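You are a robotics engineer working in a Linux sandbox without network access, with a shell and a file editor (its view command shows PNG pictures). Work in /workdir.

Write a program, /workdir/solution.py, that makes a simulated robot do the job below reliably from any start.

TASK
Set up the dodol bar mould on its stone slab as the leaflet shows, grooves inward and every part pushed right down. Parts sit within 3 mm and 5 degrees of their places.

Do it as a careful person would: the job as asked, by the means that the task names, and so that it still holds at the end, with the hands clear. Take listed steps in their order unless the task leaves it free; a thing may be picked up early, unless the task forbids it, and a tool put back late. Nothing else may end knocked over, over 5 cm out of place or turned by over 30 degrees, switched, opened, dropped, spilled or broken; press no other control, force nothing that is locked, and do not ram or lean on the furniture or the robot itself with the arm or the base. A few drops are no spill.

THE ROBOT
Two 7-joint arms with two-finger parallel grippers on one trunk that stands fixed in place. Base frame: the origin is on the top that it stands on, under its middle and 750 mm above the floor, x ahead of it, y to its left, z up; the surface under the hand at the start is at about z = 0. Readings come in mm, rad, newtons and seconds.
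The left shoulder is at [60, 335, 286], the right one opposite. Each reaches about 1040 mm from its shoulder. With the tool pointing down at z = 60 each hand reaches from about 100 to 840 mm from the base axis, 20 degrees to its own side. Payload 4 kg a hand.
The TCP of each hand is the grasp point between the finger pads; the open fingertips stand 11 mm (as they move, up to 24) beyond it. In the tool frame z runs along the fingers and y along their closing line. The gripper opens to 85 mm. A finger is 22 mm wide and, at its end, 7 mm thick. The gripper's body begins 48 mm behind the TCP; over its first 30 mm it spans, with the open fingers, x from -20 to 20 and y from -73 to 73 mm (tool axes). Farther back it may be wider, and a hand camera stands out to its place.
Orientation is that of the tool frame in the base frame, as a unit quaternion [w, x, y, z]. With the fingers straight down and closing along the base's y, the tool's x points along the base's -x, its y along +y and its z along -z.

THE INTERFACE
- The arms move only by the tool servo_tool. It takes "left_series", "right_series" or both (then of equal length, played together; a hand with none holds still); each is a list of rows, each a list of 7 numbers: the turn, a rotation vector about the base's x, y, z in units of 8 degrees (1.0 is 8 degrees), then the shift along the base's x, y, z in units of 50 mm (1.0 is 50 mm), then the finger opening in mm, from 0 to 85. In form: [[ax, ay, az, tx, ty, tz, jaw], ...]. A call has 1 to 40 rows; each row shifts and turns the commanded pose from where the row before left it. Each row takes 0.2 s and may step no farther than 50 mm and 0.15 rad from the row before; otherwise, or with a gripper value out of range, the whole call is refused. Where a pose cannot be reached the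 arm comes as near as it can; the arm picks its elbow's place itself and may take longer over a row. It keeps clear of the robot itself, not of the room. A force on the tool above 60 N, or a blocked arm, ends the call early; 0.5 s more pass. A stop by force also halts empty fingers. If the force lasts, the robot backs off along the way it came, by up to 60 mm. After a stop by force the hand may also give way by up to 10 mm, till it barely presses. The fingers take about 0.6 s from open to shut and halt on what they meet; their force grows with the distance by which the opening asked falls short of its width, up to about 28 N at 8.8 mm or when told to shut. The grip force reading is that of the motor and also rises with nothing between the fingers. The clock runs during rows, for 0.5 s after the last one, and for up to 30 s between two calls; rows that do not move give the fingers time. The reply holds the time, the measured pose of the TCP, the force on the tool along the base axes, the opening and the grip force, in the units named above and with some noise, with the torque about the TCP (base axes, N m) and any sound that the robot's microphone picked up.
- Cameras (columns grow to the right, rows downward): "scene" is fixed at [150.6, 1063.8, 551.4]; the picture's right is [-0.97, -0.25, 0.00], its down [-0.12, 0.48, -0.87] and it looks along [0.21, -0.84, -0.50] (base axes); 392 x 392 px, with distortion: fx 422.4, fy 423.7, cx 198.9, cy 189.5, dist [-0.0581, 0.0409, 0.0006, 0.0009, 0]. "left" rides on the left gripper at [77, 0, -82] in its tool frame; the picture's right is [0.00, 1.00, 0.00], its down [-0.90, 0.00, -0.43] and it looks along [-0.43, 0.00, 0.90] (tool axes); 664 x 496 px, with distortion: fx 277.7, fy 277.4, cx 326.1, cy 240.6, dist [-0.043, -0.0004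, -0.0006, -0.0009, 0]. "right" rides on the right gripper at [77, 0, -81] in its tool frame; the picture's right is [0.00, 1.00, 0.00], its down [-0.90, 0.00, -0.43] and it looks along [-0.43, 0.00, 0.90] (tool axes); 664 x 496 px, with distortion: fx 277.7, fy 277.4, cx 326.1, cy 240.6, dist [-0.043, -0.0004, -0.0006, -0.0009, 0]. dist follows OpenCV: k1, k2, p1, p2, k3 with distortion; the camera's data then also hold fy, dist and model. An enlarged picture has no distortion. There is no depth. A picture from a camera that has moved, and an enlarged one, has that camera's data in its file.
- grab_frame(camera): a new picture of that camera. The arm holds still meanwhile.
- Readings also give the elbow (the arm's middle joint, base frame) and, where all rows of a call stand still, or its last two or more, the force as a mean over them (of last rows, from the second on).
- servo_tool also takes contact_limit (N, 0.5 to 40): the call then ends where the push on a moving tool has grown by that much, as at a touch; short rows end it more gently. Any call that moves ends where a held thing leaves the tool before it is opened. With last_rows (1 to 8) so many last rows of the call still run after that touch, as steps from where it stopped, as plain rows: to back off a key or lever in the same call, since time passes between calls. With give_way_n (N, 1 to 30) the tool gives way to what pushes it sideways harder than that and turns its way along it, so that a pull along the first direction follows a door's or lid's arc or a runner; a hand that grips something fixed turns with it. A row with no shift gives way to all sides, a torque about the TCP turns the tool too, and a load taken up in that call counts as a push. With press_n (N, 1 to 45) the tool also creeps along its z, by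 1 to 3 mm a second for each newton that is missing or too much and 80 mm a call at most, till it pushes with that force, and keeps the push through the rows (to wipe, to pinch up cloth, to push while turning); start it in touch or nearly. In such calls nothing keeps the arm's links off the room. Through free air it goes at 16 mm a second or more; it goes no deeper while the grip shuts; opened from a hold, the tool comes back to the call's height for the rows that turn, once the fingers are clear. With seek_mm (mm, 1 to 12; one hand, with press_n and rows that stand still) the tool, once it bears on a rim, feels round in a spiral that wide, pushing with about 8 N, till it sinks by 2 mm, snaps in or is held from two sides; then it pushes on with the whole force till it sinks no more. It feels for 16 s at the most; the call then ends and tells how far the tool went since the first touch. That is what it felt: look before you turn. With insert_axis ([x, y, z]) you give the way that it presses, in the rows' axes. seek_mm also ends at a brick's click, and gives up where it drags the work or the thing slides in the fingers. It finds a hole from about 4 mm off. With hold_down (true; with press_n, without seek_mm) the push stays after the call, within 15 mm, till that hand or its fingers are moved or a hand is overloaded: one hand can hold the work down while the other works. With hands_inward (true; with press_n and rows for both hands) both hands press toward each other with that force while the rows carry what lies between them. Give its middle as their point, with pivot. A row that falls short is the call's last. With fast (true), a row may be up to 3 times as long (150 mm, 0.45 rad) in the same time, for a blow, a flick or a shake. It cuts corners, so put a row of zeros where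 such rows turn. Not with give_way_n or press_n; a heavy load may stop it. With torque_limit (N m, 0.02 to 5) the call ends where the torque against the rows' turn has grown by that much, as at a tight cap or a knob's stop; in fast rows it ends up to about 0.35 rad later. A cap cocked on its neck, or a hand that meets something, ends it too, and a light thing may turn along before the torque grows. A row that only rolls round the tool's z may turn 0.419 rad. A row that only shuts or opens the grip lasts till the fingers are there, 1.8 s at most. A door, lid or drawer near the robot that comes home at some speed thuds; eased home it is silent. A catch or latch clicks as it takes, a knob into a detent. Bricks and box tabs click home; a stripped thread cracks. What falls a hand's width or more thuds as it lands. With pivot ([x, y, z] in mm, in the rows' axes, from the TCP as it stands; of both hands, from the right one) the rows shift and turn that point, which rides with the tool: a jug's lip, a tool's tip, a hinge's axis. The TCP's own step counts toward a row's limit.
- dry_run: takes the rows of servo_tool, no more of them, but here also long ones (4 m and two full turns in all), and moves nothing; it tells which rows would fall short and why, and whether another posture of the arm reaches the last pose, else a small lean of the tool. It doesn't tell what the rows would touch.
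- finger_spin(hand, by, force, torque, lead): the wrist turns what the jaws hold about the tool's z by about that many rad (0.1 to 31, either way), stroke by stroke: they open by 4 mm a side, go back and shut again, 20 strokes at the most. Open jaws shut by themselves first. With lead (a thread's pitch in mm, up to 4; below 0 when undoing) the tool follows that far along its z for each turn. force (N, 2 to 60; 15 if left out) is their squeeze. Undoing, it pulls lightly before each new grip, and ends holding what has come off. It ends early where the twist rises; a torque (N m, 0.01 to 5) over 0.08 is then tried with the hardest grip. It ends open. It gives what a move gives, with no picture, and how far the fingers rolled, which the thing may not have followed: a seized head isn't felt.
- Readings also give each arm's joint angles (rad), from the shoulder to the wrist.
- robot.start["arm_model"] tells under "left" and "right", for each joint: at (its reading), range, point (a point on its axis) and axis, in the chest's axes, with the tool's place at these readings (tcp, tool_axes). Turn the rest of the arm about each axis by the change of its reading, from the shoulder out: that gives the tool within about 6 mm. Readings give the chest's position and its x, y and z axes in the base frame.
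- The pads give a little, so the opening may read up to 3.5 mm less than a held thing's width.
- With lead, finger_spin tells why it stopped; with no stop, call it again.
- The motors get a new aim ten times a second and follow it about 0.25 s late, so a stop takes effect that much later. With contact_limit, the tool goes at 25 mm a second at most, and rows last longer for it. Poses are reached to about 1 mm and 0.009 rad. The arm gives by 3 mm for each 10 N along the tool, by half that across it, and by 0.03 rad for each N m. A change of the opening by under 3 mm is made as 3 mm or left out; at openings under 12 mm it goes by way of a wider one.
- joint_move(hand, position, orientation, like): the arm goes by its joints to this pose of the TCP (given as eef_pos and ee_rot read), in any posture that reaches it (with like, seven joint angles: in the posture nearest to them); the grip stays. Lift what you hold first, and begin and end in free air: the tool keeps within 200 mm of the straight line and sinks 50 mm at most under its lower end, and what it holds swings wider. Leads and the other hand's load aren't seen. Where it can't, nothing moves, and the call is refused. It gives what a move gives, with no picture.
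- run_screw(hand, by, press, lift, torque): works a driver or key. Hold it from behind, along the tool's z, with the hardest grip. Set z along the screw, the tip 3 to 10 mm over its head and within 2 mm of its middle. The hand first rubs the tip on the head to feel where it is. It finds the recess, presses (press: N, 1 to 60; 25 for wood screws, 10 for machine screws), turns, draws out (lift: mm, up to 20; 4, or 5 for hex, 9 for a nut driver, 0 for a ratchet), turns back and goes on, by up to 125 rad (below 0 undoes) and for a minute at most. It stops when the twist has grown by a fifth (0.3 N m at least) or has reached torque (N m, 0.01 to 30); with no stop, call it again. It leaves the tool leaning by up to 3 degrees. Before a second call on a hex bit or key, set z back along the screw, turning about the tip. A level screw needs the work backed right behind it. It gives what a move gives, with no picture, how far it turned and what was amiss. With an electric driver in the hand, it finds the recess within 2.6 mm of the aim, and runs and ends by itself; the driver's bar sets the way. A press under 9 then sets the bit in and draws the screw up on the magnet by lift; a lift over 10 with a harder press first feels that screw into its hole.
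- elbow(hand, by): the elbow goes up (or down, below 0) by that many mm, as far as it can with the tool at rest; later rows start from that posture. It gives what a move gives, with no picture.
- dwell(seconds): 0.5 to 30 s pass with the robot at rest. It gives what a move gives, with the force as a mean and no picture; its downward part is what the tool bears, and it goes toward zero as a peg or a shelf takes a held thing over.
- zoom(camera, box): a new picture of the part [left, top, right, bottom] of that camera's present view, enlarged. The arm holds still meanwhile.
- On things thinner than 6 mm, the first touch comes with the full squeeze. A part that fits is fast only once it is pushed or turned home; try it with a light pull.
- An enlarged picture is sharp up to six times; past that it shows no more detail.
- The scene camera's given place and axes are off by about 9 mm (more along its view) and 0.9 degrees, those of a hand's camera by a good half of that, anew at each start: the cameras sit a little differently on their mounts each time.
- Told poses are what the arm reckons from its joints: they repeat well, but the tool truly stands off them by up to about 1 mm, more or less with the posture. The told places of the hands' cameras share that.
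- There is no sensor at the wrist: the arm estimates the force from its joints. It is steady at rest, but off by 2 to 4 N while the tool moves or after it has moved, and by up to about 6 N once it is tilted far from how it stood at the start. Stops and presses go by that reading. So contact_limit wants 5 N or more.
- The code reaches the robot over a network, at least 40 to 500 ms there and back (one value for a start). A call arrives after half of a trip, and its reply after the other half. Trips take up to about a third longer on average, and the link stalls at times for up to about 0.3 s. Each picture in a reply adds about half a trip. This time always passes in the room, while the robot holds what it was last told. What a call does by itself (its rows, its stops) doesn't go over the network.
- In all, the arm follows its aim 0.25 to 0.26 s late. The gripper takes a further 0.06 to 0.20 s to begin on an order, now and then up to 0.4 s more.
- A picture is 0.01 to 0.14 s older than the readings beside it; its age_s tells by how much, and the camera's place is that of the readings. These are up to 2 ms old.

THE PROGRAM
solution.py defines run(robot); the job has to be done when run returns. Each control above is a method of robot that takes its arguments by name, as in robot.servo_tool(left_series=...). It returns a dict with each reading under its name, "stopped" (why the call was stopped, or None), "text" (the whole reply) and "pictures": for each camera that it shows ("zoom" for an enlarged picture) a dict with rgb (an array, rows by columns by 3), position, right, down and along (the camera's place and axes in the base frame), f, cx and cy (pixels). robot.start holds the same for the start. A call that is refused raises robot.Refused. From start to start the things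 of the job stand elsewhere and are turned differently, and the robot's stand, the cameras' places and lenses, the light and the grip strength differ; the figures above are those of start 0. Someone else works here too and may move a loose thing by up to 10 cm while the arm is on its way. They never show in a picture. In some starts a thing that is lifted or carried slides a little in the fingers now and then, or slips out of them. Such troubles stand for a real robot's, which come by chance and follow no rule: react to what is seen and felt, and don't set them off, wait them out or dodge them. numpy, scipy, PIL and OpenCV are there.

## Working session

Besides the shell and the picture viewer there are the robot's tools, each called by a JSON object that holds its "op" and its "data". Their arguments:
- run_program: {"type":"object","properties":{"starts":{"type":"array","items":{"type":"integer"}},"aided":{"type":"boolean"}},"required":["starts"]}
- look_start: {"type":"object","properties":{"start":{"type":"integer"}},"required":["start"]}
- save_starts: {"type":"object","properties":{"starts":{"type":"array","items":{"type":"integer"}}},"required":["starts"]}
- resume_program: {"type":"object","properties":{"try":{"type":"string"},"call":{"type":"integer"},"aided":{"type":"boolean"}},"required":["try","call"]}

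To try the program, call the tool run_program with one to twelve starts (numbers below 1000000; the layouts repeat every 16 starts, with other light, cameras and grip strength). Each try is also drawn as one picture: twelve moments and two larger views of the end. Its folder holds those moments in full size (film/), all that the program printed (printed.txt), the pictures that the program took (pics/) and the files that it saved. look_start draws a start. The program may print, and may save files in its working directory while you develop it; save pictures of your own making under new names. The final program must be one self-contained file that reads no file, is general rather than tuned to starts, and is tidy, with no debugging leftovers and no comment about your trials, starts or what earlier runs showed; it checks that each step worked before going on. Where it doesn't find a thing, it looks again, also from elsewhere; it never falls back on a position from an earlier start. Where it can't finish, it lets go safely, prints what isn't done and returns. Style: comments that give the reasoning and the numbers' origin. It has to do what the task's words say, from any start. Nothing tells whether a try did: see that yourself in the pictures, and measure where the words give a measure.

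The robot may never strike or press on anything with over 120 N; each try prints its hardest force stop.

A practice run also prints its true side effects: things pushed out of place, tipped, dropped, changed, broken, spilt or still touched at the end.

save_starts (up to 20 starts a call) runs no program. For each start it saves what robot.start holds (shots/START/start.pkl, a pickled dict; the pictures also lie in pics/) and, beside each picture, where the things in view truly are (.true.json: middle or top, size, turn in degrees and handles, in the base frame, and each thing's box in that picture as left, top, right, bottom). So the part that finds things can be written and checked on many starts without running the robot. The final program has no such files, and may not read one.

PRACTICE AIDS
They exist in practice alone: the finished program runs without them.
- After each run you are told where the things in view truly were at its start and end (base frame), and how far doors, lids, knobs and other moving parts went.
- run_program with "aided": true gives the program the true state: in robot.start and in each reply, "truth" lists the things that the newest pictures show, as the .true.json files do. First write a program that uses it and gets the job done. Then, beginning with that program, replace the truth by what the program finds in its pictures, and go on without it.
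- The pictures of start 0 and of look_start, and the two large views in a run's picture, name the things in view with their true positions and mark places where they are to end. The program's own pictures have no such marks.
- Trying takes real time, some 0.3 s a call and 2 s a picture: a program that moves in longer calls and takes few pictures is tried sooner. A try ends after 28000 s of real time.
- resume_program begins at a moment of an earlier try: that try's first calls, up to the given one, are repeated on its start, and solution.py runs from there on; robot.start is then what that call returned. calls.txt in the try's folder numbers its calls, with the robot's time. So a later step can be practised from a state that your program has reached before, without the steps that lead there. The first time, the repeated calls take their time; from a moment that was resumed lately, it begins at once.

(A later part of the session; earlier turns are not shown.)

```bash
cd /workdir; cat src/30_kinematics.py src/40_vision.py
```

```text
class Chain:
    """Kinematics of one arm, from the joint axes that the robot tells."""

    def __init__(self, model, chest):
        self.limits = np.array(model["range"])
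        self.points = carry(chest, model["point"])
        self.axes = unit(np.array(model["axis"]) @ chest[:3, :3].T)
        self.tool = chest @ pose(model["tcp"], Rotation.from_matrix(np.array(model["tool_axes"]).T).as_matrix())
        # Restate the model for all readings at zero: the arm then stands straight
        # up, and its axes lie along z and y by turns.
        frames = self.frames(-np.array(model["at"]))
        self.points = np.array([carry(F, p) for F, p in zip(frames, self.points)])
        self.axes = np.array([F[:3, :3] @ a for F, a in zip(frames, self.axes)])
        self.tool = frames[-1] @ self.tool
        self.signs = np.sign(self.axes[np.arange(7), [2, 1, 2, 1, 2, 1, 2]])
        self.shoulder = np.r_[self.points[0, :2], self.points[1, 2]]
        self.upper, self.fore = np.diff(self.points[[1, 3, 5], 2])
        self.wrist_in_tool = carry(inverse(self.tool), self.points[5])

    def frames(self, q):
        F, frames = np.eye(4), []
        for point, axis, angle in zip(self.points, self.axes, q):
            R = rodrigues(axis * angle)
            F = F @ pose(point - R @ point, R)
            frames.append(F)
        return frames

    def forward(self, q):
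        """Tool pose and the places of shoulder, elbow and wrist."""
        F = self.frames(q)
        return F[6] @ self.tool, np.array([carry(F[i], self.points[i]) for i in (1, 3, 5)])

    def postures(self, T, swivel):
        """Joint angles that reach T with joint 3 at swivel (0: elbow straight up)."""
        wrist = carry(T, self.wrist_in_tool)
        aim, q = wrist.copy(), np.zeros(7)
        for _ in range(3):  # later rounds take out the few mm by which the axes miss each other
            d = aim - self.shoulder
            cosine = (d @ d - self.upper ** 2 - self.fore ** 2) / (2 * self.upper * self.fore)
            if abs(cosine) >= 1:
                return []
            bend = np.arccos(cosine)
            out, side = self.fore * np.sin(bend) * np.array([np.cos(swivel), np.sin(swivel)])
            if np.hypot(*d[:2]) <= abs(side):
                return []
            ahead = np.sqrt(d[:2] @ d[:2] - side ** 2)
            q[:4] = self.signs[:4] * [np.arctan2(d[1], d[0]) - np.arctan2(side, ahead),
                                      np.arctan2(ahead, d[2]) - np.arctan2(out, self.upper + self.fore * cosine),
                                      swivel, bend]
            F = self.frames(q[:4])[3]
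            aim += wrist - carry(F, self.points[5])
        M = F[:3, :3].T @ T[:3, :3] @ self.tool[:3, :3].T
        euler = np.array([np.arctan2(M[1, 2], M[0, 2]), np.arccos(np.clip(M[2, 2], -1, 1)),
                          np.arctan2(M[2, 1], -M[2, 0])])
        both = [euler, euler * [1, -1, 1] + [np.pi, 0, np.pi]]
        return [np.r_[q[:4], (self.signs[4:] * e + np.pi) % (2 * np.pi) - np.pi] for e in both]

    def slack(self, q):
        """How far (rad) each joint is from its nearer stop."""
        return np.minimum(q - self.limits[:, 0], self.limits[:, 1] - q)


# ---------------------------------------------------------------------------
# Measuring: the models' edges are laid onto the edges in the pictures.
# ---------------------------------------------------------------------------
class Node:
    """A pose that a fit may adjust, given relative to its parent."""

    def __init__(self, local, parent=None):
        self.local, self.parent = local, parent

    def world(self):
        return self.local if self.parent is None else self.parent.world() @ self.local

    def lineage(self):
        return [(self, self.world())] + ([] if self.parent is None else self.parent.lineage())

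    def hang_on(self, parent):
        """Ride on another parent (or on none) from now on, without moving."""
        self.local = self.world() if parent is None else inverse(parent.world()) @ self.world()
        self.parent = parent


class Thing(Node):
    def __init__(self, kind, local, parent=None):
        super().__init__(local, parent)
        self.kind, self.shape = kind, SHAPES[kind]
        self.slot = None  # its place in the mould, once it is there

    def solid(self):
        return self.shape.solid.moved(self.world())


class View:
    """A picture. station is the tool's pose when it was taken, mount the camera's pose on the tool."""

    def __init__(self, picture, station, mount, blockers):
        self.lens = np.array([[picture["f"], 0, picture["cx"]], [0, picture.get("fy", picture["f"]), picture["cy"]], Z])
        self.focal, self.size = picture["f"], np.array(picture["rgb"].shape[1::-1])
        straight = cv2.initUndistortRectifyMap(self.lens, np.array(picture.get("dist", np.zeros(5)), float), None,
                                               self.lens, self.size.tolist(), cv2.CV_32FC1)
        self.smooth = cv2.remap(cv2.GaussianBlur(picture["rgb"][..., :3].astype(np.float32), (0, 0), 0.7), *straight,
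                                cv2.INTER_LINEAR, borderMode=cv2.BORDER_REPLICATE)
        self.station, self.mount, self.blockers = station, mount, blockers
        self.table = self.colours = None  # the table's tints in it, and the colour maps once they are needed

    def camera(self):
        return self.station.world() @ self.mount.local

    def project(self, points):
        """Pixels and depths of base-frame points; those behind the lens fall outside the picture."""
        M = self.lens @ inverse(self.camera())[:3]
        if points.size == 0:
            return points[..., :2], points[..., 2]
        pixels = cv2.perspectiveTransform(points.reshape(1, -1, 3).astype(float), M).reshape(*points.shape[:-1], 2)
        depth = points @ M[2, :3] + M[2, 3]
        pixels[depth <= 15] = -1e4
        return pixels, depth

    def inside(self, pixels, margin=0):
        within = np.abs(pixels - (self.size - 1) / 2) <= (self.size - 1) / 2 - margin
        return within[..., 0] & within[..., 1]

    def sample(self, image, pixels):
        return cv2.remap(image, pixels.astype(np.float32), None, cv2.INTER_LINEAR, borderMode=cv2.BORDER_REPLICATE)


# Wood on the wooden table differs in tint rather than in brightness, so tint counts more.
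CONTRASTS = np.array([[0.33, 0.33, 0.33], [1.5, -1.5, 0], [0, 1.5, -1.5]])


class Match:
    """The visible edge points of a thing in a view, each with the picture's edge nearest to it."""

    def __init__(self, view, thing, others, reach):
        self.view, self.thing = view, thing
        self.choose_points(others)
        if len(self.points):
            self.search(reach)

    def choose_points(self, others):
        view, shape, T = self.view, self.thing.shape, self.thing.world()
        eye = view.camera()[:3, 3]
        sight = carry(inverse(T), eye) - shape.points
        scale = view.focal / length(sight)  # pixels per mm
        sight = unit(sight)
        across = cross(shape.tangents, sight)
        facing = np.einsum("nkj,nj->nk", shape.normals, sight)
        spaced = shape.ranks < shape.SPACING * scale * length(across) / 5  # one in 5 pixels
        i = np.nonzero(spaced & ((facing > 0).any(1) | (shape.sides != 0)))[0]
        across, facing, scale, middle = unit(across[i]), facing[i], scale[i], unit(shape.normals[i].sum(1))
        # A rounded edge shows as its outline, or with both faces in sight as a crease on its middle.
        crease = (facing > 0).all(1)
        outward = across * np.where(shape.sides[i] != 0, shape.sides[i], np.sign((across * middle).sum(1)))[:, None]
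        local = shape.points[i] + shape.radii[i, None] * np.where(crease[:, None], middle, outward)
        points = carry(T, local)
        pixels, _ = view.project(points)
        k = np.nonzero(view.inside(pixels, 5))[0]
        k = k[~(shape.core.moved(T) + others + view.blockers).hides(points[k], eye)]
        way = unit(view.project(points[k] + 0.1 * shape.tangents[i[k]] @ T[:3, :3].T)[0] - pixels[k])
        self.points, self.pixels, self.scale, self.crease = local[k], pixels[k], scale[k], crease[k]
        self.way, self.normal = way, way[:, ::-1] * [-1, 1]
        # Doubt, in pixels: of the picture, of the model, of a crease's place on its
        # rounding, and of two edges that a narrow face brings close together.
        narrow = np.maximum(facing[k], 0) * shape.widths[i[k]] * self.scale[:, None]
        self.doubt = np.sqrt(0.3 ** 2 + self.scale ** 2 * (0.08 ** 2 + (0.5 * self.crease * shape.radii[i[k]]) ** 2)
                             + ((narrow * np.exp(-(narrow / 4) ** 2)) ** 2).sum(1))

    def search(self, reach):
        """Find the edge within reach (mm) across each point, to a fraction of a pixel."""
        self.reach = np.clip(reach * self.scale, 2.0, 30.0)
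        most = int(self.reach.max()) + 3
        steps = np.arange(-most, most + 1.0)
        line = self.pixels[:, None] + steps[:, None] * self.normal[:, None]
        profile = sum(self.view.sample(self.view.smooth, line + s * self.way[:, None]) for s in (-1.5, 0, 1.5)) / 3
        slope = (profile[:, 2:] - profile[:, :-2]) / 2
        strength = np.sqrt(cv2.transform(cv2.transform(slope, CONTRASTS) ** 2, np.ones((1, 3))))
        before, here, after = strength[:, :-2], strength[:, 1:-1], strength[:, 2:]
        steps = steps[2:-2]
        merit = np.sqrt(here) * np.exp(-(steps / self.reach[:, None]) ** 2)
        merit[(here < before) | (here <= after) | (np.abs(steps) > self.reach[:, None] + 0.5)] = 0
        at = np.arange(len(merit)), merit.argmax(1)
        bend = np.minimum(before[at] - 2 * here[at] + after[at], -1e-6)
        self.offset = steps[at[1]] + np.clip(0.5 * (before[at] - after[at]) / bend, -0.5, 0.5)
        # Grain and noise reach about 2.5 grey levels a pixel; a clear edge has 8 or more.
        self.trust = np.clip((here[at] - 2.5) / 5.5, 0, 1) * (merit[at] > 0)
        self.found = self.pixels + self.offset[:, None] * self.normal


def fit(views, things, free, reaches, around=(), begun=None):
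    """Adjust the free nodes till the things' edges lie on the pictures' edges.

    free maps each node to its doubt: three mm and three degrees about its pose in begun, or its present one.
    reaches (mm) narrow the edge search round by round; the things in around only hide others.
    Returns the covariance of each free node.
    """
    slot = {node: slice(6 * i, 6 * i + 6) for i, node in enumerate(free)}
    begun = begun or {node: node.local for node in free}
    stiffness = np.concatenate([np.r_[d[:3], np.radians(d[3:])] for d in free.values()]) ** -2.0
    for reach in reaches:
        matches = match_all(views, things, around, reach)
        for width in (0.6, 0.35, 0.25):
            H = np.diag(stiffness)
            b = -stiffness * np.concatenate([to_vector(inverse(begun[n]) @ n.local) for n in free])
            for m in matches:
                camera = m.view.camera()
                points = carry(m.thing.world(), m.points)
                pixels, depth = m.view.project(points)
                miss = ((pixels - m.found) * m.normal).sum(1)
                ray = carry(inverse(camera), points)[:, :2] / depth[:, None]
                pull = np.c_[m.normal, -(m.normal * ray).sum(1)] @ camera[:3, :3].T * (m.view.focal / depth)[:, None]
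                J = np.zeros((len(miss), len(b)))
                for sign, line in ((1, m.thing.lineage()), (-1, m.view.station.lineage() + [(m.view.mount, camera)])):
                    for node, T in line:
                        if node in slot:
                            g = sign * pull @ T[:3, :3]
                            J[:, slot[node]] += np.c_[g, cross(carry(inverse(T), points), g)]
                # Neighbouring points err together, so about eight of them count as one.
                cut = np.maximum(width * m.reach, 2 * m.doubt)
                weight = m.trust / m.doubt ** 2 / 8 / (1 + (miss / cut) ** 2) ** 2
                H += J.T @ (weight[:, None] * J)
                b -= J.T @ (weight * miss)
            step = np.linalg.solve(H, b)
            for node in free:
                node.local = node.local @ from_vector(step[slot[node]])
    covariance = np.linalg.inv(H)
    return {node: covariance[s, s] for node, s in slot.items()}


def match_all(views, things, around, reach):
    cores = {t: t.shape.core.moved(t.world()) for t in (*things, *around)}
    matches = []
    for thing in things:
        others = Boxes.join(c for t, c in cores.items() if t is not thing)
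        matches += [Match(view, thing, others, reach) for view in views]
    return [m for m in matches if len(m.points)]


def support(views, thing, around=(), slack=0.4):
    """The share of a thing's visible edge points that lie on an edge (within slack mm), and their number."""
    matches = match_all(views, [thing], around, 2 * slack)
    if not matches:
        return 0.0, 0
    hits = np.concatenate([np.minimum(2 * m.trust, 1) * (np.abs(m.offset) < 0.6 + slack * m.scale + m.doubt)
                           for m in matches])
    return hits.mean(), len(hits)


def thrown(T, doubt, dice):
    """A random pose within the doubt about T."""
    return T @ from_vector(0.8 * dice.normal(size=6) * np.r_[doubt[:3], np.radians(doubt[3:])])


def best_fit(views, thing, free, reaches, around=(), tries=8, enough=0.93):
    """A fit can catch on a neighbouring edge, so it starts anew from elsewhere within the doubt till it is good."""
    begun, best, dice = {node: node.local for node in free}, (-1, None), np.random.default_rng(0)
    for attempt in range(tries):
        for node, doubt in free.items():
            node.local = thrown(begun[node], doubt, dice) if attempt else begun[node]
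        fit(views, [thing], free, reaches, around, begun)
        share = support(views, thing, around)[0]
        if share > best[0]:
            best = share, {node: node.local for node in free}
        if share >= enough:
            break
    for node in free:
        node.local = best[1][node]
    return best[0]
```

```bash
cd /workdir; cat src/50_search.py src/60_arm.py
```

```text
# ---------------------------------------------------------------------------
# Finding: a thing is where its outline covers its own colour in all pictures.
# ---------------------------------------------------------------------------
def ramp(values, zero, one):
    return np.clip((values - zero) / (one - zero), 0, 1)


def tints(rgb):
    """Redness, yellowness and brightness, as logarithms, so that shade and colour cast only add to them."""
    r, g, b = np.moveaxis(np.log(rgb + 8), -1, 0)
    return np.stack([r - g - 0.37 * (g - b), g - b, g])  # 0.37: the slope along which the table's grain varies


def table_tints(view, span):
    """The table's tints between two values of y, which stand for the picture's colour cast; None if too little shows."""
    spots = np.stack(np.meshgrid(np.arange(60, 500, 10), np.arange(*span, 10), 0), -1).reshape(-1, 3)
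    pixels = view.project(spots)[0]
    red, yellow, bright = tints(view.sample(view.smooth, pixels[None])[0])
    wooden = view.inside(pixels) & (red > 0.02) & (yellow > 0.16) & (bright > 4.2)
    return np.median([red[wooden], yellow[wooden], bright[wooden]], 1) if wooden.sum() > 120 else None


def colour_maps(view):
    """How well each pixel fits each material, from -100 to 100. The bounds lie midway between the materials."""
    red, yellow, bright = tints(view.smooth) - view.table[:, None, None].astype(np.float32)
    not_blue = ramp(yellow, -0.5, -0.42)
    grey = ramp(red, -0.03, -0.07) * ramp(red, -0.26, -0.2) * ramp(yellow, -0.04, -0.12) * not_blue
    pale = bright + 2 * (yellow + 0.28)  # the boards are a warm white, the stone a cool grey
    wood = ramp(red, 0.03, 0.07)
    maps = {
        "wood": wood,
        "teal": ramp(red, -0.17, -0.25) * not_blue,
        "black": grey * ramp(bright, 0.1, -0.25),
        "stone": grey * ramp(pale, 0.35, 0.2) * ramp(bright, -0.55, -0.35),
        "white": grey * ramp(pale, 0.1, 0.3),
        "other": np.maximum(wood, ramp(yellow, -0.1, -0.18)),
        "wall": ramp(red, -0.025, -0.05) * ramp(yellow, -0.14, -0.08),
    }
    return {name: (200 * share - 100).astype(np.int8) for name, share in maps.items()}


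def cover(view, boxes):
    """The pixels that the boxes cover."""
    mask = np.zeros(view.size[::-1], np.uint8)
    corners, along = boxes.corners(), np.linspace(0, 1, 7)[:, None]
    ends = np.array([(i, i | bit) for i in range(8) for bit in (1, 2, 4) if not i & bit])
    frames = corners[:, ends[:, 0], None] * (1 - along) + corners[:, ends[:, 1], None] * along
    for pixels, depth in zip(*view.project(frames.reshape(-1, 84, 3))):
        if (depth > 15).sum() > 2:
            cv2.fillConvexPoly(mask, cv2.convexHull(pixels[depth > 15].round().astype(np.int32)), 1)
    return mask > 0


class Search:
    """A hunt for one kind of thing among the pixels that no known thing accounts for."""

    def __init__(self, kind, views, known):
        self.kind, self.dice = kind, np.random.default_rng(0)
        self.colour, self.points, self.patches = SHAPES[kind].colour, SHAPES[kind].spots, SHAPES[kind].patches
        self.views, self.maps = views, []
        # A known thing may hide the one sought, and its own colour proves nothing. Slab, boards and
        # leaflet lie behind the parts, but their flanks and print are as dark as a clip's grip.
        hiding = Boxes.join(t.solid().grown(2) for t in known if t.kind in PARTS)
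        alike = Boxes.join(t.solid().grown(2) for t in known if t.shape.colour == self.colour or kind in STANDING)
        if self.colour == "black":
            alike += Boxes.join(DARK[t.kind].moved(t.world()) for t in known if t.kind in DARK)
        slab = Boxes.join(t.solid() for t in known if t.kind == "slab")
        for view in views:
            view.colours = view.colours or colour_maps(view)
            votes, robot = view.colours[self.colour], cover(view, view.blockers)
            unknown = cover(view, alike) | (cover(view, hiding) | robot) & (votes < 0)
            if self.colour not in ("wood", "teal"):  # the robot itself is black, grey and white
                unknown |= robot
            if self.colour == "black":
                votes = np.where(cover(view, slab), np.minimum(votes, -view.colours["stone"]), votes)
            self.maps.append(np.pad(votes * ~unknown, 1))

    def votes(self, i, points):
        pixels = self.views[i].project(points)[0] + 1.5
        rows, columns = self.maps[i].shape  # the maps have a border of zeros
        return self.maps[i][pixels[:, 1].clip(0, rows - 1).astype(int), pixels[:, 0].clip(0, columns - 1).astype(int)]

    def seeds(self, spots):
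        """The spots that show the colour in most pictures that see them."""
        votes = np.array([self.votes(i, spots) for i in range(len(self.views))], np.float32)
        seen = (votes != 0).sum(0)
        return spots[(seen >= min(3, len(self.views))) & (votes.sum(0) > 40 * seen)]

    def score(self, poses):
        """For each pose, the area (mm^2) of its own colour that it covers in all pictures, less that of any other."""
        places, turned = poses[:, :3, 3], poses[:, :3, :3].transpose(0, 2, 1)
        points, patches, total = places[:, None] + self.points @ turned, self.patches @ turned, np.zeros(len(poses))
        for i, view in enumerate(self.views):
            near = np.nonzero(view.inside(view.project(places)[0], -150))[0]
            shown = (patches[near] @ unit(view.camera()[:3, 3] - places[near])[..., None])[..., 0]
            votes = self.votes(i, points[near].reshape(-1, 3)).reshape(shown.shape)
            total[near] += (np.maximum(shown, 0) * votes).sum(1)
        return total / 100

    def scatter(self, seeds, count):
        """Random poses about the seeds; parts mostly stand or lie on a long face."""
        angles = self.dice.uniform(-180, 180, (count, 3))
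        poses = np.tile(np.eye(4), (count, 1, 1))
        poses[:, :3, 3] = seeds[self.dice.integers(len(seeds), size=count)]
        if self.kind in STANDING:
            poses[:, 2, 3], angles[:, 1:] = 0, 0
        else:
            resting = np.arange(count) % 5 > 0
            angles[resting, 1:] = angles[resting, 1:].round(-1) % 20 * [0, 9]
        poses[:, :3, :3] = Rotation.from_euler("ZYX", angles, degrees=True).as_matrix()
        return poses @ STANDING.get(self.kind, np.eye(4))

    def shaken(self, poses, size):
        """Each pose shifted by about size mm, and turned so that its edges move as far."""
        count, half = len(poses), SHAPES[self.kind].half
        size = size * self.dice.uniform(0.2, 1.3, (count, 1))
        steps, turns = self.dice.normal(size=(2, count, 3)) * size * (self.dice.random((2, count, 3)) < 0.6)
        poses = poses.copy()
        if self.kind in STANDING:
            poses[:, :2, 3] += steps[:, :2]
            poses[:, :3, :3] = Rotation.from_rotvec(turns * Z / half[0]).as_matrix() @ poses[:, :3, :3]
        else:
            levers = np.array([max(half[1:]), half[0], half[0]])
            poses[:, :3, :3] = poses[:, :3, :3] @ Rotation.from_rotvec(turns / levers).as_matrix()
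            poses[:, :3, 3] += steps
            poses[:, 2, 3] = np.maximum(poses[:, 2, 3], np.abs(poses[:, 2, :3]) @ np.abs(self.points).max(0) - 2)
        return poses

    def best(self, seeds):
        """Breed poses: the best of each round are shaken, ever more gently, to give the next."""
        poses = self.scatter(seeds, 900)
        scores = self.score(poses)
        for size in np.geomspace(0.17, 0.015, 14) * np.abs(self.points).max() + 1:
            keep = np.argsort(-scores)[:16]
            young = self.shaken(np.repeat(poses[keep], 10, 0), size)
            poses, scores = np.r_[poses[keep], young], np.r_[scores[keep], self.score(young)]
        return poses[scores.argmax()]


def lookalikes(kind, T):
    """The poses that the coloured outline can hardly tell from T, though the edges can."""
    if kind in STANDING:
        return [T]
    level = turn(Z, heading(T[:3, 0]))
    if kind == "clip":  # only its grip is black; the strip may lie on any side of that, or the grip under the strip
        return [*(shift(*carry(T, 8 * Z)) @ level @ turn(X, angle) @ shift(z=-8) for angle in (0, 90, -90, 180)),
                T @ shift(z=-3) @ turn(X, 180) @ shift(z=3)]
    level = shift(*T[:3, 3]) @ level @ turn(X, 90 * (abs(T[2, 1]) > abs(T[2, 2])))
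    return [T, level] + ([T @ turn(Z, 180), level @ turn(Z, 180)] if kind == "rail" else [])


def nearest_views(views, place, count):
    """The views that show a place, the nearest first."""
    seeing = [v for v in views if v.inside(v.project(place[None])[0], -40)[0]
              and not v.blockers.hides(place[None], v.camera()[:3, 3])[0]]
    return sorted(seeing, key=lambda v: length(v.camera()[:3, 3] - place))[:count]


def settle(guess, views, known, doubt, rounds=10):
    """Fit a thing from ever new starts about a guess and about the best fit so far. Returns (support, thing)."""
    kind, dice, solids = guess.kind, np.random.default_rng(0), Boxes.join(t.solid() for t in known) + TABLE
    floors = Boxes.join(t.solid() for t in known if t.kind in ("tray", "slab")) + TABLE
    reaches = (20, 10, 4, 1.5) if kind in STANDING else (6, 3, 1.5)

    def attempt(T, throw):
        for _ in range(10 * (kind in PARTS)):  # its shadow makes a dark part seem lower than it can be
            if floors.gap(guess.shape.solid.moved(T), 1) < -1:
                T = raised(T, 1.5)
        thing = Thing(kind, thrown(T, doubt, dice) if throw else T)
        fit(views, [thing], {thing: doubt}, reaches, known, {thing: T})
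        share, count = support(views, thing, known)
        gap = solids.gap(thing.solid()) if kind in PARTS else 0  # it can't be sunk into anything, and hardly afloat
        return share * min(1, count / 100) * (gap > -4) * (1 if gap < 3 else 0.85), thing

    best = 0, guess
    for n in range(rounds):
        starts = lookalikes(kind, (best[1] if n % 2 else guess).local)
        best = max(best, *(attempt(T, n > 1) for T in starts), key=lambda r: r[0])
        if best[0] > 0.93 - 0.01 * n or n > 2 and best[0] < 0.5:
            break
    if kind == "rail":
        best = max(best, attempt(best[1].local @ turn(Z, 180), False), key=lambda r: r[0])
    return best


def find(kind, views, known, spots, tries=4):
    """Find one more thing of a kind about the spots. Returns None if the pictures show none."""
    search = Search(kind, views, known)
    seeds = search.seeds(spots)
    seeds = seeds[~Boxes.join(t.solid().grown(3) for t in known if kind in PARTS).hold(seeds)]
    doubt = {"clip": (4, 4, 5, 8, 6, 8), "leaflet": (20, 5, 3, 0.5, 0.5, 2), "slab": (5, 5, 1, 0.2, 0.2, 2),
             "tray": (5, 5, 1, 0.2, 0.2, 2)}.get(kind, (7, 3, 3, 6, 2, 2))
    best = 0.68, None
    for _ in range(tries):
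        if len(seeds) < 2 or best[0] > 0.8:
            break
        guess = Thing(kind, search.best(seeds))
        seeing = views if kind in STANDING else nearest_views(views, guess.local[:3, 3], 8)
        best = max(best, settle(guess, seeing, known, doubt), key=lambda r: r[0])
        if DEBUG: print('   guess',kind,desc(guess.local),best[0],best[1] and desc(best[1].local))  # dev
        elsewhere = ~guess.solid().grown(20).hold(seeds)
        seeds = seeds[elsewhere] if elsewhere.sum() > 5 else seeds
    return best[1]


# ---------------------------------------------------------------------------
# One arm: its readings, its postures and its plain moves.
# ---------------------------------------------------------------------------
class Failed(Exception):
    """A step didn't work; the job goes on another way, or ends."""


DOWN = turn(Y, 180)  # fingers straight down, the camera on the side toward the robot
WIDE_OPEN = 85.0


def camera_pose(picture):
    axes = np.c_[picture["right"], picture["down"], picture["along"]]
    return pose(picture["position"], Rotation.from_matrix(axes).as_matrix())


class Arm:
    def __init__(self, robot, name, listeners):
        self.robot, self.name, self.listeners = robot, name, listeners
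        self.side = 1 if name == "left" else -1
        start = robot.start
        self.chain = Chain(start["arm_model"][name], pose(start["chest position"], np.array(start["chest axes"]).T))
        # The base is a round column of 46 mm radius; four crossed boxes come near enough to that.
        self.column = Boxes.join(Boxes.spanning((-47, 47, -20, 20, 0, self.chain.shoulder[2] + 50))
                                 .moved(shift(*self.chain.shoulder[:2]) @ turn(Z, a)) for a in (0, 45, 90, 135))
        # Withdrawn, the upper arm stands upright on that column.
        self.mast = self.column + Boxes(self.chain.shoulder + 220 * Z, (68, 68, 220))
        # told is where the arm says that the tool is; hand is that, as corrected by the last fit.
        self.told, self.hand, self.bias = np.eye(4), Node(np.eye(4)), np.zeros(3)
        self.held, self.width = None, 0
        self.read(start)
        self.aim, self.jaw = self.told, WIDE_OPEN
        self.picture = start["pictures"][name]
        self.told_mount = inverse(self.told) @ camera_pose(self.picture)
        self.told_mount[1, 3] = 0  # the camera is told to sit midway between the fingers
        self.mount, self.table = Node(self.told_mount), None

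    def read(self, reply):
        w, *xyz = reply[f"{self.name}_ee_rot"]
        self.reading = np.array(reply[f"{self.name}_eef_pos"])
        self.stands_at(pose(self.reading + self.bias, Rotation.from_quat([*xyz, w]).as_matrix()))
        self.q = np.array(reply[f"{self.name}_joint angles"])
        self.opening = reply[f"{self.name}_gripper_width"]
        self.force = np.array(reply[f"{self.name}_contact_force"])

    def read_picture(self, picture):
        """The camera's told place is finer than the readings, which are off by a steady bias of up to 1 mm."""
        told = camera_pose(picture) @ inverse(self.told_mount)
        change = told[:3, 3] - self.reading - self.bias
        self.bias, self.aim = self.bias + change, shift(*change) @ self.aim
        self.stands_at(told)

    def stands_at(self, told):
        """Each new place gets a node of its own, since earlier pictures hang on the earlier nodes."""
        distance, angle = apart(self.told, told)
        if distance > 0.25 or angle > 0.15:  # more than the readings' noise
            near = distance < 100 and angle < 10  # the arm's error changes only slowly with its posture
            self.hand = Node(self.hand.local @ inverse(self.told) @ told if near else told)
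            self.told = told
            if self.held:
                self.held.parent = self.hand

    def tool(self):
        return self.hand.local

    def call(self, control, **arguments):
        """Send one call; returns why it was stopped, if it was."""
        try:
            reply = getattr(self.robot, control)(**arguments)
        except self.robot.Refused as refusal:
            raise Failed(f"{control} was refused: {refusal}") from None
        for arm in self.listeners:
            arm.read(reply)
        self.text = reply["text"]  # dev
        if reply["stopped"]: note("   stopped:", self.name, control, reply["stopped"])  # dev
        return reply["stopped"]

    def postures(self, T):
        """The postures that reach T clear of the joints' stops, those with the elbow highest first."""
        for swivel in (0, 0.3, -0.3, 0.6, -0.6, 0.9, -0.9):
            for q in self.chain.postures(T, swivel):
                if self.chain.slack(q).min() > 0.04 and abs(q[4]) < 2:  # beyond 2 rad the wrist is turned over
                    yield q

    def links(self, q):
        shoulder, elbow, wrist = self.chain.forward(q)[1]
        return Boxes.bar(shoulder, elbow, 48, 55) + Boxes.bar(elbow, wrist, 46, 46)

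    def load(self):
        """The hand and what it holds, in the tool frame."""
        boxes = hand_boxes(round(self.opening))
        return boxes + self.held.shape.solid.moved(self.held.local) if self.held else boxes

    def body(self, q=None):
        """The arm with its load, as it stands or in the posture q."""
        if q is None:
            return self.links(self.q) + self.load().moved(self.tool())
        return self.links(q) + self.load().moved(self.chain.forward(q)[0])

    def swing(self, T, q):
        """Go by the joints to T, in the posture q."""
        *xyz, w = Rotation.from_matrix(T[:3, :3]).as_quat().tolist()
        stopped = self.call("joint_move", hand=self.name, position=(T[:3, 3] - self.bias).tolist(),
                            orientation=[w, *xyz], like=q.tolist())
        self.aim = self.told if stopped else T
        if np.abs(q - self.q).max() > 0.25: note("   posture differs", self.name, q - self.q)  # dev
        if stopped:
            raise Failed(f"the {self.name} arm was stopped on its way: {stopped}")

    def slide(self, *goals, pace=40.0, jaw=None, **options):
        """Go in straight lines through the goals, pace mm a row. Returns why it was stopped, if it was."""
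        self.jaw = self.jaw if jaw is None else float(jaw)
        rows, correction = [], self.told @ inverse(self.tool())
        for goal in goals:
            goal = correction @ goal
            step = goal[:3, 3] - self.aim[:3, 3]
            spin = Rotation.from_matrix(goal[:3, :3] @ self.aim[:3, :3].T).as_rotvec()
            count = int(np.ceil(max(length(step) / pace, length(spin) / 0.1, 0.1)))
            rows += [[*(spin / np.radians(8) / count).tolist(), *(step / 50 / count).tolist(), self.jaw]] * count
            self.aim = goal
        return self.servo(rows, **options)

    def servo(self, rows, **options):
        stopped = self.call("servo_tool", **{f"{self.name}_series": rows}, **options)
        if stopped or "press_n" in options:
            self.aim = self.told
        return stopped

    def stay(self, rows=1, **options):
        return self.servo([[0, 0, 0, 0, 0, 0, self.jaw]] * rows, **options)

    def grip(self, jaw):
        self.jaw = float(jaw)
        return self.stay()

    def grips(self):
        """Whether the shut fingers rest on something as wide as what they should hold."""
        return abs(self.opening - self.width) < min(4, 0.7 * self.width)
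```

```bash
cd /workdir; cat src/70_bench.py
```

```text
# ---------------------------------------------------------------------------
# The bench: where everything is, how to get about, and how to look again.
# ---------------------------------------------------------------------------
def looking_down(x, y, z, yaw, lean=0):
    """A tool pose; at yaw 180 the camera is on the far side, and lean swings the fingers away from it."""
    return shift(x, y, z) @ turn(Z, yaw) @ turn(Y, -lean) @ DOWN


def spots_in(low, high, count):
    return np.random.default_rng(0).uniform(low, high, (count, 3))


class Bench:
    STATION_DOUBT = (0.5, 0.5, 0.5, 0.06, 0.06, 0.06)  # the tool stands up to 1 mm off its told pose

    def __init__(self, robot):
        self.robot, self.arms = robot, []
        self.arms += [Arm(robot, name, self.arms) for name in ("left", "right")]
        self.things, self.walls, self.slab = [], Boxes(), None
        self.span = (-330, 330)  # the stretch of y that is known to be table

    def other(self, arm):
        return self.arms[arm is self.arms[0]]

    def loose(self, kind=None):
        return [t for t in self.things if t.kind in PARTS and t.parent is None and kind in (None, t.kind)]

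    def placed(self, kind=None):
        return [t for t in self.things if t.parent is self.slab and kind in (None, t.kind)]

    def but(self, *things):
        return [t for t in self.things if t not in things]

    def free_slots(self, kind):
        return [slot for slot in SLOTS[kind] if not any(part.slot is slot for part in self.placed(kind))]

    def admit(self, part):
        """Count a part as placed if it sits in a free slot, well within the task's 3 mm and 5 degrees."""
        for slot, symmetry in itertools.product(self.free_slots(part.kind), SYMMETRIES[part.kind]):
            distance, angle = apart(self.slab.local @ slot, part.world() @ symmetry)
            if distance < 2 and angle < 3.5:
                part.hang_on(self.slab)
                part.local, part.slot = part.local @ symmetry, slot
                return True
        return False

    # Getting about ---------------------------------------------------------
    def obstacles(self, *ignored):
        """All that stands still, except the arms' own columns."""
        held = [arm.held for arm in self.arms]
        return TABLE + STAND + self.walls + Boxes.join(t.solid() for t in self.but(*held, *ignored))

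    def columns(self):
        return Boxes.join(arm.column for arm in self.arms)

    def posture(self, arm, T, obstacles):
        """The best posture for T whose links keep clear of the obstacles, or None."""
        obstacles += self.other(arm).column
        return next((q for q in arm.postures(T) if arm.links(q).gap(obstacles, 15) > 12), None)

    @staticmethod
    def between(arm, a, b):
        """Postures on the way from a to b, as joint_move takes it, about 25 mm apart."""
        steps = int(apart(*(arm.chain.forward(q)[0] for q in (a, b)))[0] / 25 + np.abs(a - b).max() / 0.15) + 2
        return np.linspace(a, b, steps + 1)[1:-1]

    def clear_way(self, arm, stops, obstacles):
        """Whether the arm gets from each posture to the next with 25 mm to spare, or with what the two leave."""
        load, solid = arm.load(), obstacles + self.columns()
        for a, b in zip(stops, stops[1:]):
            ends = [arm.chain.forward(q)[0] for q in (a, b)]
            need = min(25, *(0.7 * load.moved(T).gap(solid, 40) for T in ends))
            for q in self.between(arm, a, b):
                T = arm.chain.forward(q)[0]
                if (T[2, 3] < min(E[2, 3] for E in ends) - 40  # joint_move refuses a dip of 50 mm
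                        or load.moved(T).gap(solid, 25) < need or arm.links(q).gap(obstacles, 8) < 8):
                    return False
        return True

    def route(self, arm, goal, obstacles):
        """Stops (pose, posture) on the way to goal: direct if that is clear, else higher or in shorter legs."""
        here, last = arm.tool(), self.posture(arm, goal, obstacles)
        load, solid = arm.load(), obstacles + self.columns()
        if last is None or load.moved(goal).gap(solid) < 3:
            return None
        middle = arm.chain.forward((arm.q + last) / 2)[0]
        middle[:3, 3] = (here[:3, 3] + goal[:3, 3]) / 2
        inward = middle.copy()
        inward[0, 3] = 340  # midway between the robot and the leaflet
        detours = [[], [middle], [raised(middle, 80)], [raised(inward, 80)], [raised(inward, 200)]]
        out, into = (T @ shift(z=-90) for T in (here, goal))  # straight back along the fingers
        detours += [[out], [into], [out, into]]
        for height in (80, 180):
            detours += [[raised(T, height) for T in via] for via in ([here], [goal], [here, goal], [here, inward, goal])]
        for place, yaw in zip(spots_in((-120, -200, 50), (150, 200, 300), 30), itertools.cycle((0, 180, 90, -90))):
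            detours += [[shift(*place) @ inward], [looking_down(*(inward[:3, 3] + place), yaw)]]
        for via in detours:
            postures = [self.posture(arm, T, obstacles) for T in via] + [last]
            if (all(q is not None for q in postures) and all(load.moved(T).gap(solid, 20) > 15 for T in via)
                    and self.clear_way(arm, [arm.q, *postures], obstacles)):
                return list(zip([*via, goal], postures))
        return None

    def way(self, arm, goal):
        """A route past the other arm as that stands now."""
        return self.route(arm, goal, self.obstacles() + self.other(arm).body().grown(8))

    def follow(self, arm, stops):
        for T, q in stops:
            arm.swing(T, q)

    def travel(self, arm, goal):
        """Move through free air; the other arm withdraws if it is in the way."""
        stops = self.way(arm, goal)
        if stops is None:
            wanted = self.route(arm, goal, self.obstacles() + self.other(arm).mast)
            if wanted:
                postures = [arm.q] + [q for _, q in wanted]
                swept = [q for a, b in zip(postures, postures[1:]) for q in (*self.between(arm, a, b)[::3], b)]
                self.withdraw(self.other(arm), Boxes.join(arm.body(q) for q in swept))
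                stops = self.way(arm, goal)
        if stops is None:
            raise Failed(f"the {arm.name} arm has no clear way to {goal[:3, 3].round()}")
        self.follow(arm, stops)

    def berths(self, arm, busy):
        """Poses on an arm's own side, above the leaflet's height and well away from the busy boxes."""
        beside = max(250, arm.side * (self.slab.local[1, 3] if self.slab else 0) + 330)
        for z, out, x in itertools.product((340, 450), (0, 130, 260), (380, 480, 280, 160)):
            T = looking_down(x, arm.side * (beside + out), z, 180)
            q = self.posture(arm, T, self.obstacles() + busy.grown(10))
            if q is not None and arm.load().moved(T).gap(busy + self.obstacles()) > 45:
                yield T

    def withdraw(self, arm, busy=Boxes(), may_wait=True):
        """Take an arm to a berth; if the other arm hems it in, that one goes first."""
        for T in itertools.islice(self.berths(arm, busy), 2 if may_wait else 8):
            stops = [] if max(apart(arm.tool(), T)) < 5 else self.way(arm, T)
            if stops is not None:
                return self.follow(arm, stops)
        if not may_wait:
            raise Failed(f"the {arm.name} arm can't withdraw")
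        self.withdraw(self.other(arm), may_wait=False)
        return self.withdraw(arm, busy, may_wait=False)

    # Looking ---------------------------------------------------------------
    def photo(self, arm, focus=None):
        """A picture from a hand's camera, enlarged on the focus points if there are any."""
        robot = STAND + self.columns()
        for each in self.arms:
            body = finger_boxes(each.opening) + PALM if each is arm else hand_boxes(each.opening, 0)
            robot += body.grown(2).moved(each.tool())
        robot += self.other(arm).links(self.other(arm).q)
        box = None if focus is None else self.frame(arm, focus)
        if box:
            picture = self.robot.zoom(camera=arm.name, box=box)["pictures"]["zoom"]
        else:
            picture = self.robot.grab_frame(camera=arm.name)["pictures"][arm.name]
        arm.read_picture(picture)
        view = View(picture, arm.hand, arm.mount, robot)
        view.table = None if box else table_tints(view, self.span)
        view.table = arm.table = arm.table if view.table is None else view.table
        view.arm = arm
        SHOTS.append(None); view.number = len(SHOTS)  # dev
        return view

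    @staticmethod
    def frame(arm, points):
        """The part of a camera's picture that holds the points, or None if that is most of it."""
        picture = arm.picture
        p = carry(inverse(arm.tool() @ arm.mount.local), points)
        pixels = p[:, :2] / np.maximum(p[:, 2:], 20) * picture["f"] + [picture["cx"], picture["cy"]]
        size = np.array(picture["rgb"].shape[1::-1])
        low, high = np.clip(pixels.min(0) - 10, 0, size), np.clip(pixels.max(0) + 10, 0, size)
        half = size / 2 * max(((high - low) / size).max(), 1 / 5)  # sharp up to six times
        if half[0] > 0.4 * size[0]:
            return None
        middle = np.clip((low + high) / 2, half, size - half)
        return np.r_[middle - half, middle + half].round().astype(int).tolist()

    def look_from(self, arm, poses):
        """A picture from each of the poses that the arm can get to."""
        views = []
        for T in poses:
            try:
                self.travel(arm, T)
            except Failed as failure:
                note("   no view:", failure)  # dev
                continue
            views.append(self.photo(arm))
        return views

    def survey(self):
        """Find the slab, calibrate the cameras on it, and find all else."""
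        # The hand that is farther on the other's side goes first. 380 mm is well above the leaflet.
        arms = sorted(self.arms, key=lambda arm: arm.side * arm.tool()[1, 3])
        views = []
        for x, y, lean in ((400, 200, 0), (300, 330, 0), (450, 150, 10)):
            for arm in arms:
                views += self.look_from(arm, [looking_down(x, arm.side * y, 380, 180, lean)])
            self.slab = self.rough_slab(views)
            if self.slab:
                break
        else:
            raise Failed("the slab is nowhere to be seen")
        self.things = [self.slab]
        self.span = self.slab.local[1, 3] + np.array([-500, 500])
        views += self.look_all_over()
        self.calibrate(views)
        self.find_walls(views)
        self.find_all(views)

    def take_stock(self):
        """Find everything anew, since anything may have been moved or have fallen."""
        views = self.look_all_over()
        if best_fit(views, self.slab, {self.slab: (2, 2, 0.3, 0.05, 0.05, 1)}, (4, 2, 1), self.placed(), enough=0.7) < 0.55:
            moved = find("slab", views, [], spots_in((150, -600, SLAB_TOP), (600, 600, SLAB_TOP), 3000))
            if moved is None:
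                raise Failed("the slab is nowhere to be seen")
            self.slab.local = min((moved.local @ turn(Z, a) for a in (0, 180)), key=lambda T: apart(T, self.slab.local)[1])
        self.find_all(views)

    def look_all_over(self):
        """Each hand takes five pictures of its side of the table and three of the slab."""
        x, y = self.slab.local[:2, 3]
        for arm in self.arms:
            self.withdraw(arm)
        views = []
        for arm in self.arms:
            views += self.look_beside(arm)
            views += self.look_from(arm, [looking_down(x, y, SLAB_TOP, yaw, lean) @ shift(-45, 0, -210) for yaw, lean in
                                          ((180 - arm.side * 100, 0), (180, 15), (180 + arm.side * 100, 15))])
            self.withdraw(arm)
        return views

    def find_all(self, views):
        """The furniture, the parts that are in their places, and the loose ones."""
        self.things = [self.slab, *self.placed()]
        self.check_placed(views)
        self.find_furniture(views)
        self.find_parts(views, self.all_spots())
        for arm in self.arms:
            if self.missing():
                views = views + self.look_into_corners(arm)
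                self.find_parts(views, self.all_spots())
        fit(views, self.things, {**{t: (2, 2, 2, 2, 2, 2) for t in self.loose()}, self.slab: (1, 1, 0.5, 0.1, 0.1, 0.3),
                                 **{v.station: self.STATION_DOUBT for v in views},
                                 **{arm.mount: (1, 1, 1, 0.2, 0.2, 0.2) for arm in self.arms}}, (1.5, 1))
        for part in self.loose():
            self.admit(part)

    def missing(self):
        return [kind for kind, count in PARTS.items() if sum(t.kind == kind for t in self.things) < count]

    def check_placed(self, views):
        """Forget the placed parts that the pictures don't show in their places."""
        for part in self.placed():
            seeing = nearest_views(views, part.world()[:3, 3], 6)
            share = best_fit(seeing, part, {part: (0.7, 0.7, 1, 1, 0.5, 0.5)}, (2, 1), self.but(part), tries=3, enough=0.75)
            note("placed", part.kind, share, six(inverse(part.slot) @ part.local))  # dev
            part.hang_on(None)
            if share < 0.55 or not self.admit(part):
                self.things.remove(part)

    def look_into_corners(self, arm):
        """Pictures of the table's back, far end and front on the arm's side, which the first ones hardly show."""
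        y = self.slab.local[1, 3]
        views = self.look_from(arm, [looking_down(x, y + arm.side * aside, 330, yaw, lean) for x, aside, yaw, lean in (
            (330, 100, 180, 25), (400, 100, 0, 10), (430, 300, 0, 15), (400, 430, arm.side * 90, 20),
            (330, 430, 180 - arm.side * 30, 25), (330, 250, 180, 25))])
        self.withdraw(arm)
        return views

    def look_beside(self, arm):
        """Five pictures of the arm's side of the slab, where the parts boards lie."""
        y = self.slab.local[1, 3] + arm.side * 310
        return self.look_from(arm, [looking_down(x, y + aside, 330, yaw, lean) for x, aside, yaw, lean in (
            (480, -30, 90, 8), (290, -30, 90, 8), (330, 0, 180, 15), (290, 30, -90, 8), (480, 30, -90, 8))])

    @staticmethod
    def rough_slab(views):
        """The slab by its colour alone, since the cameras aren't calibrated yet."""
        views = [v for v in views if v.table is not None]
        search = Search("slab", views, [])
        seeds = search.seeds(spots_in((150, -600, SLAB_TOP), (600, 600, SLAB_TOP), 3000)) if views else []
        if len(seeds) < 20:
            return None
        T = search.best(seeds)
        return Thing("slab", T) if search.score(T[None])[0] > 0.3 * 260 * 170 else None

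    def calibrate(self, views):
        """The cameras sit up to 15 mm and 0.7 degrees off their told places. The slab's edges show by how much."""
        for arm in self.arms:
            own = [v for v in views if v.arm is arm]
            free = {self.slab: (6, 6, 0.5, 0.1, 0.1, 2), arm.mount: (4, 4, 8, 0.5, 0.5, 0.5)}
            share = best_fit(own, self.slab, free, (8, 5, 3, 1.5), tries=20, enough=0.95)
            note("calibrated", arm.name, share, (arm.mount.local - arm.told_mount)[:3, 3], show(self.slab.local))  # dev
            if share < 0.6:
                raise Failed(f"the {arm.name} camera's pictures of the slab don't agree")
        fit(views, [self.slab], {self.slab: (2, 2, 0.5, 0.1, 0.1, 1),
                                 **{arm.mount: (3, 3, 3, 0.3, 0.3, 0.3) for arm in self.arms}}, (2, 1))

    def all_spots(self):
        """Where parts may be: all over the table within reach, up to the top of the finished mould."""
        y = self.slab.local[1, 3]
        spots = spots_in((0, y - 650, 0), (700, y + 650, 90), 150000)
        return spots[~self.walls.grown(20).hold(spots)]

    def find_walls(self, views):
        """The wall on the right, where the table's colour gives way to its grey."""
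        y = self.slab.local[1, 3]
        for view in views:
            view.colours = view.colours or colour_maps(view)
        for edge in np.arange(y - 250, y - 900, -10):
            line = np.c_[np.arange(100, 600, 20), np.full(25, edge), np.zeros(25)]
            votes = np.concatenate([v.sample(v.colours["wall"].astype(np.float32), pixels[None])[0][v.inside(pixels)]
                                    for v in views for pixels in [v.project(line)[0]]])
            if len(votes) > 10 and votes.mean() > 0:  # its dark foot begins about 30 mm sooner
                self.walls += Boxes.spanning((-400, 1000, edge - 300, edge + 30, 0, 1500))
                break

    def find_furniture(self, views):
        """The leaflet with the wall behind it, and the two parts boards."""
        spots = self.all_spots()[:10000]
        leaflet = find("leaflet", views, self.things, spots[spots[:, 0] > 420])
        if leaflet:
            self.things.append(leaflet)
            self.walls += Boxes.spanning((leaflet.local[0, 3] + 200, 1200, -1200, 1200, 0, 1500))
        for _ in range(2):
            self.add_tray(find("tray", views, self.things, spots[spots[:, 0] < 520]), views)
        note("walls", self.walls.centres + self.walls.halves * [-1, 1, 0])  # dev

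    def add_tray(self, tray, views):
        if tray:
            stands = [Thing(kind, turn(Z, angle), tray) for kind in ("rests", "fins") for angle in (0, 180)]
            self.things += [tray, max(stands, key=lambda s: support(views, s, self.things, 0.6)[0])]

    def find_parts(self, views, spots):
        """Add the parts that are missing, as far as the pictures show them."""
        for kind, count in PARTS.items():
            while sum(t.kind == kind for t in self.things) < count:
                part = find(kind, views, self.things, spots)
                if part is None:
                    break
                self.things.append(part)
                note("found", kind, show(part.local), support(nearest_views(views, part.local[:3, 3], 8), part, self.things))  # dev
```

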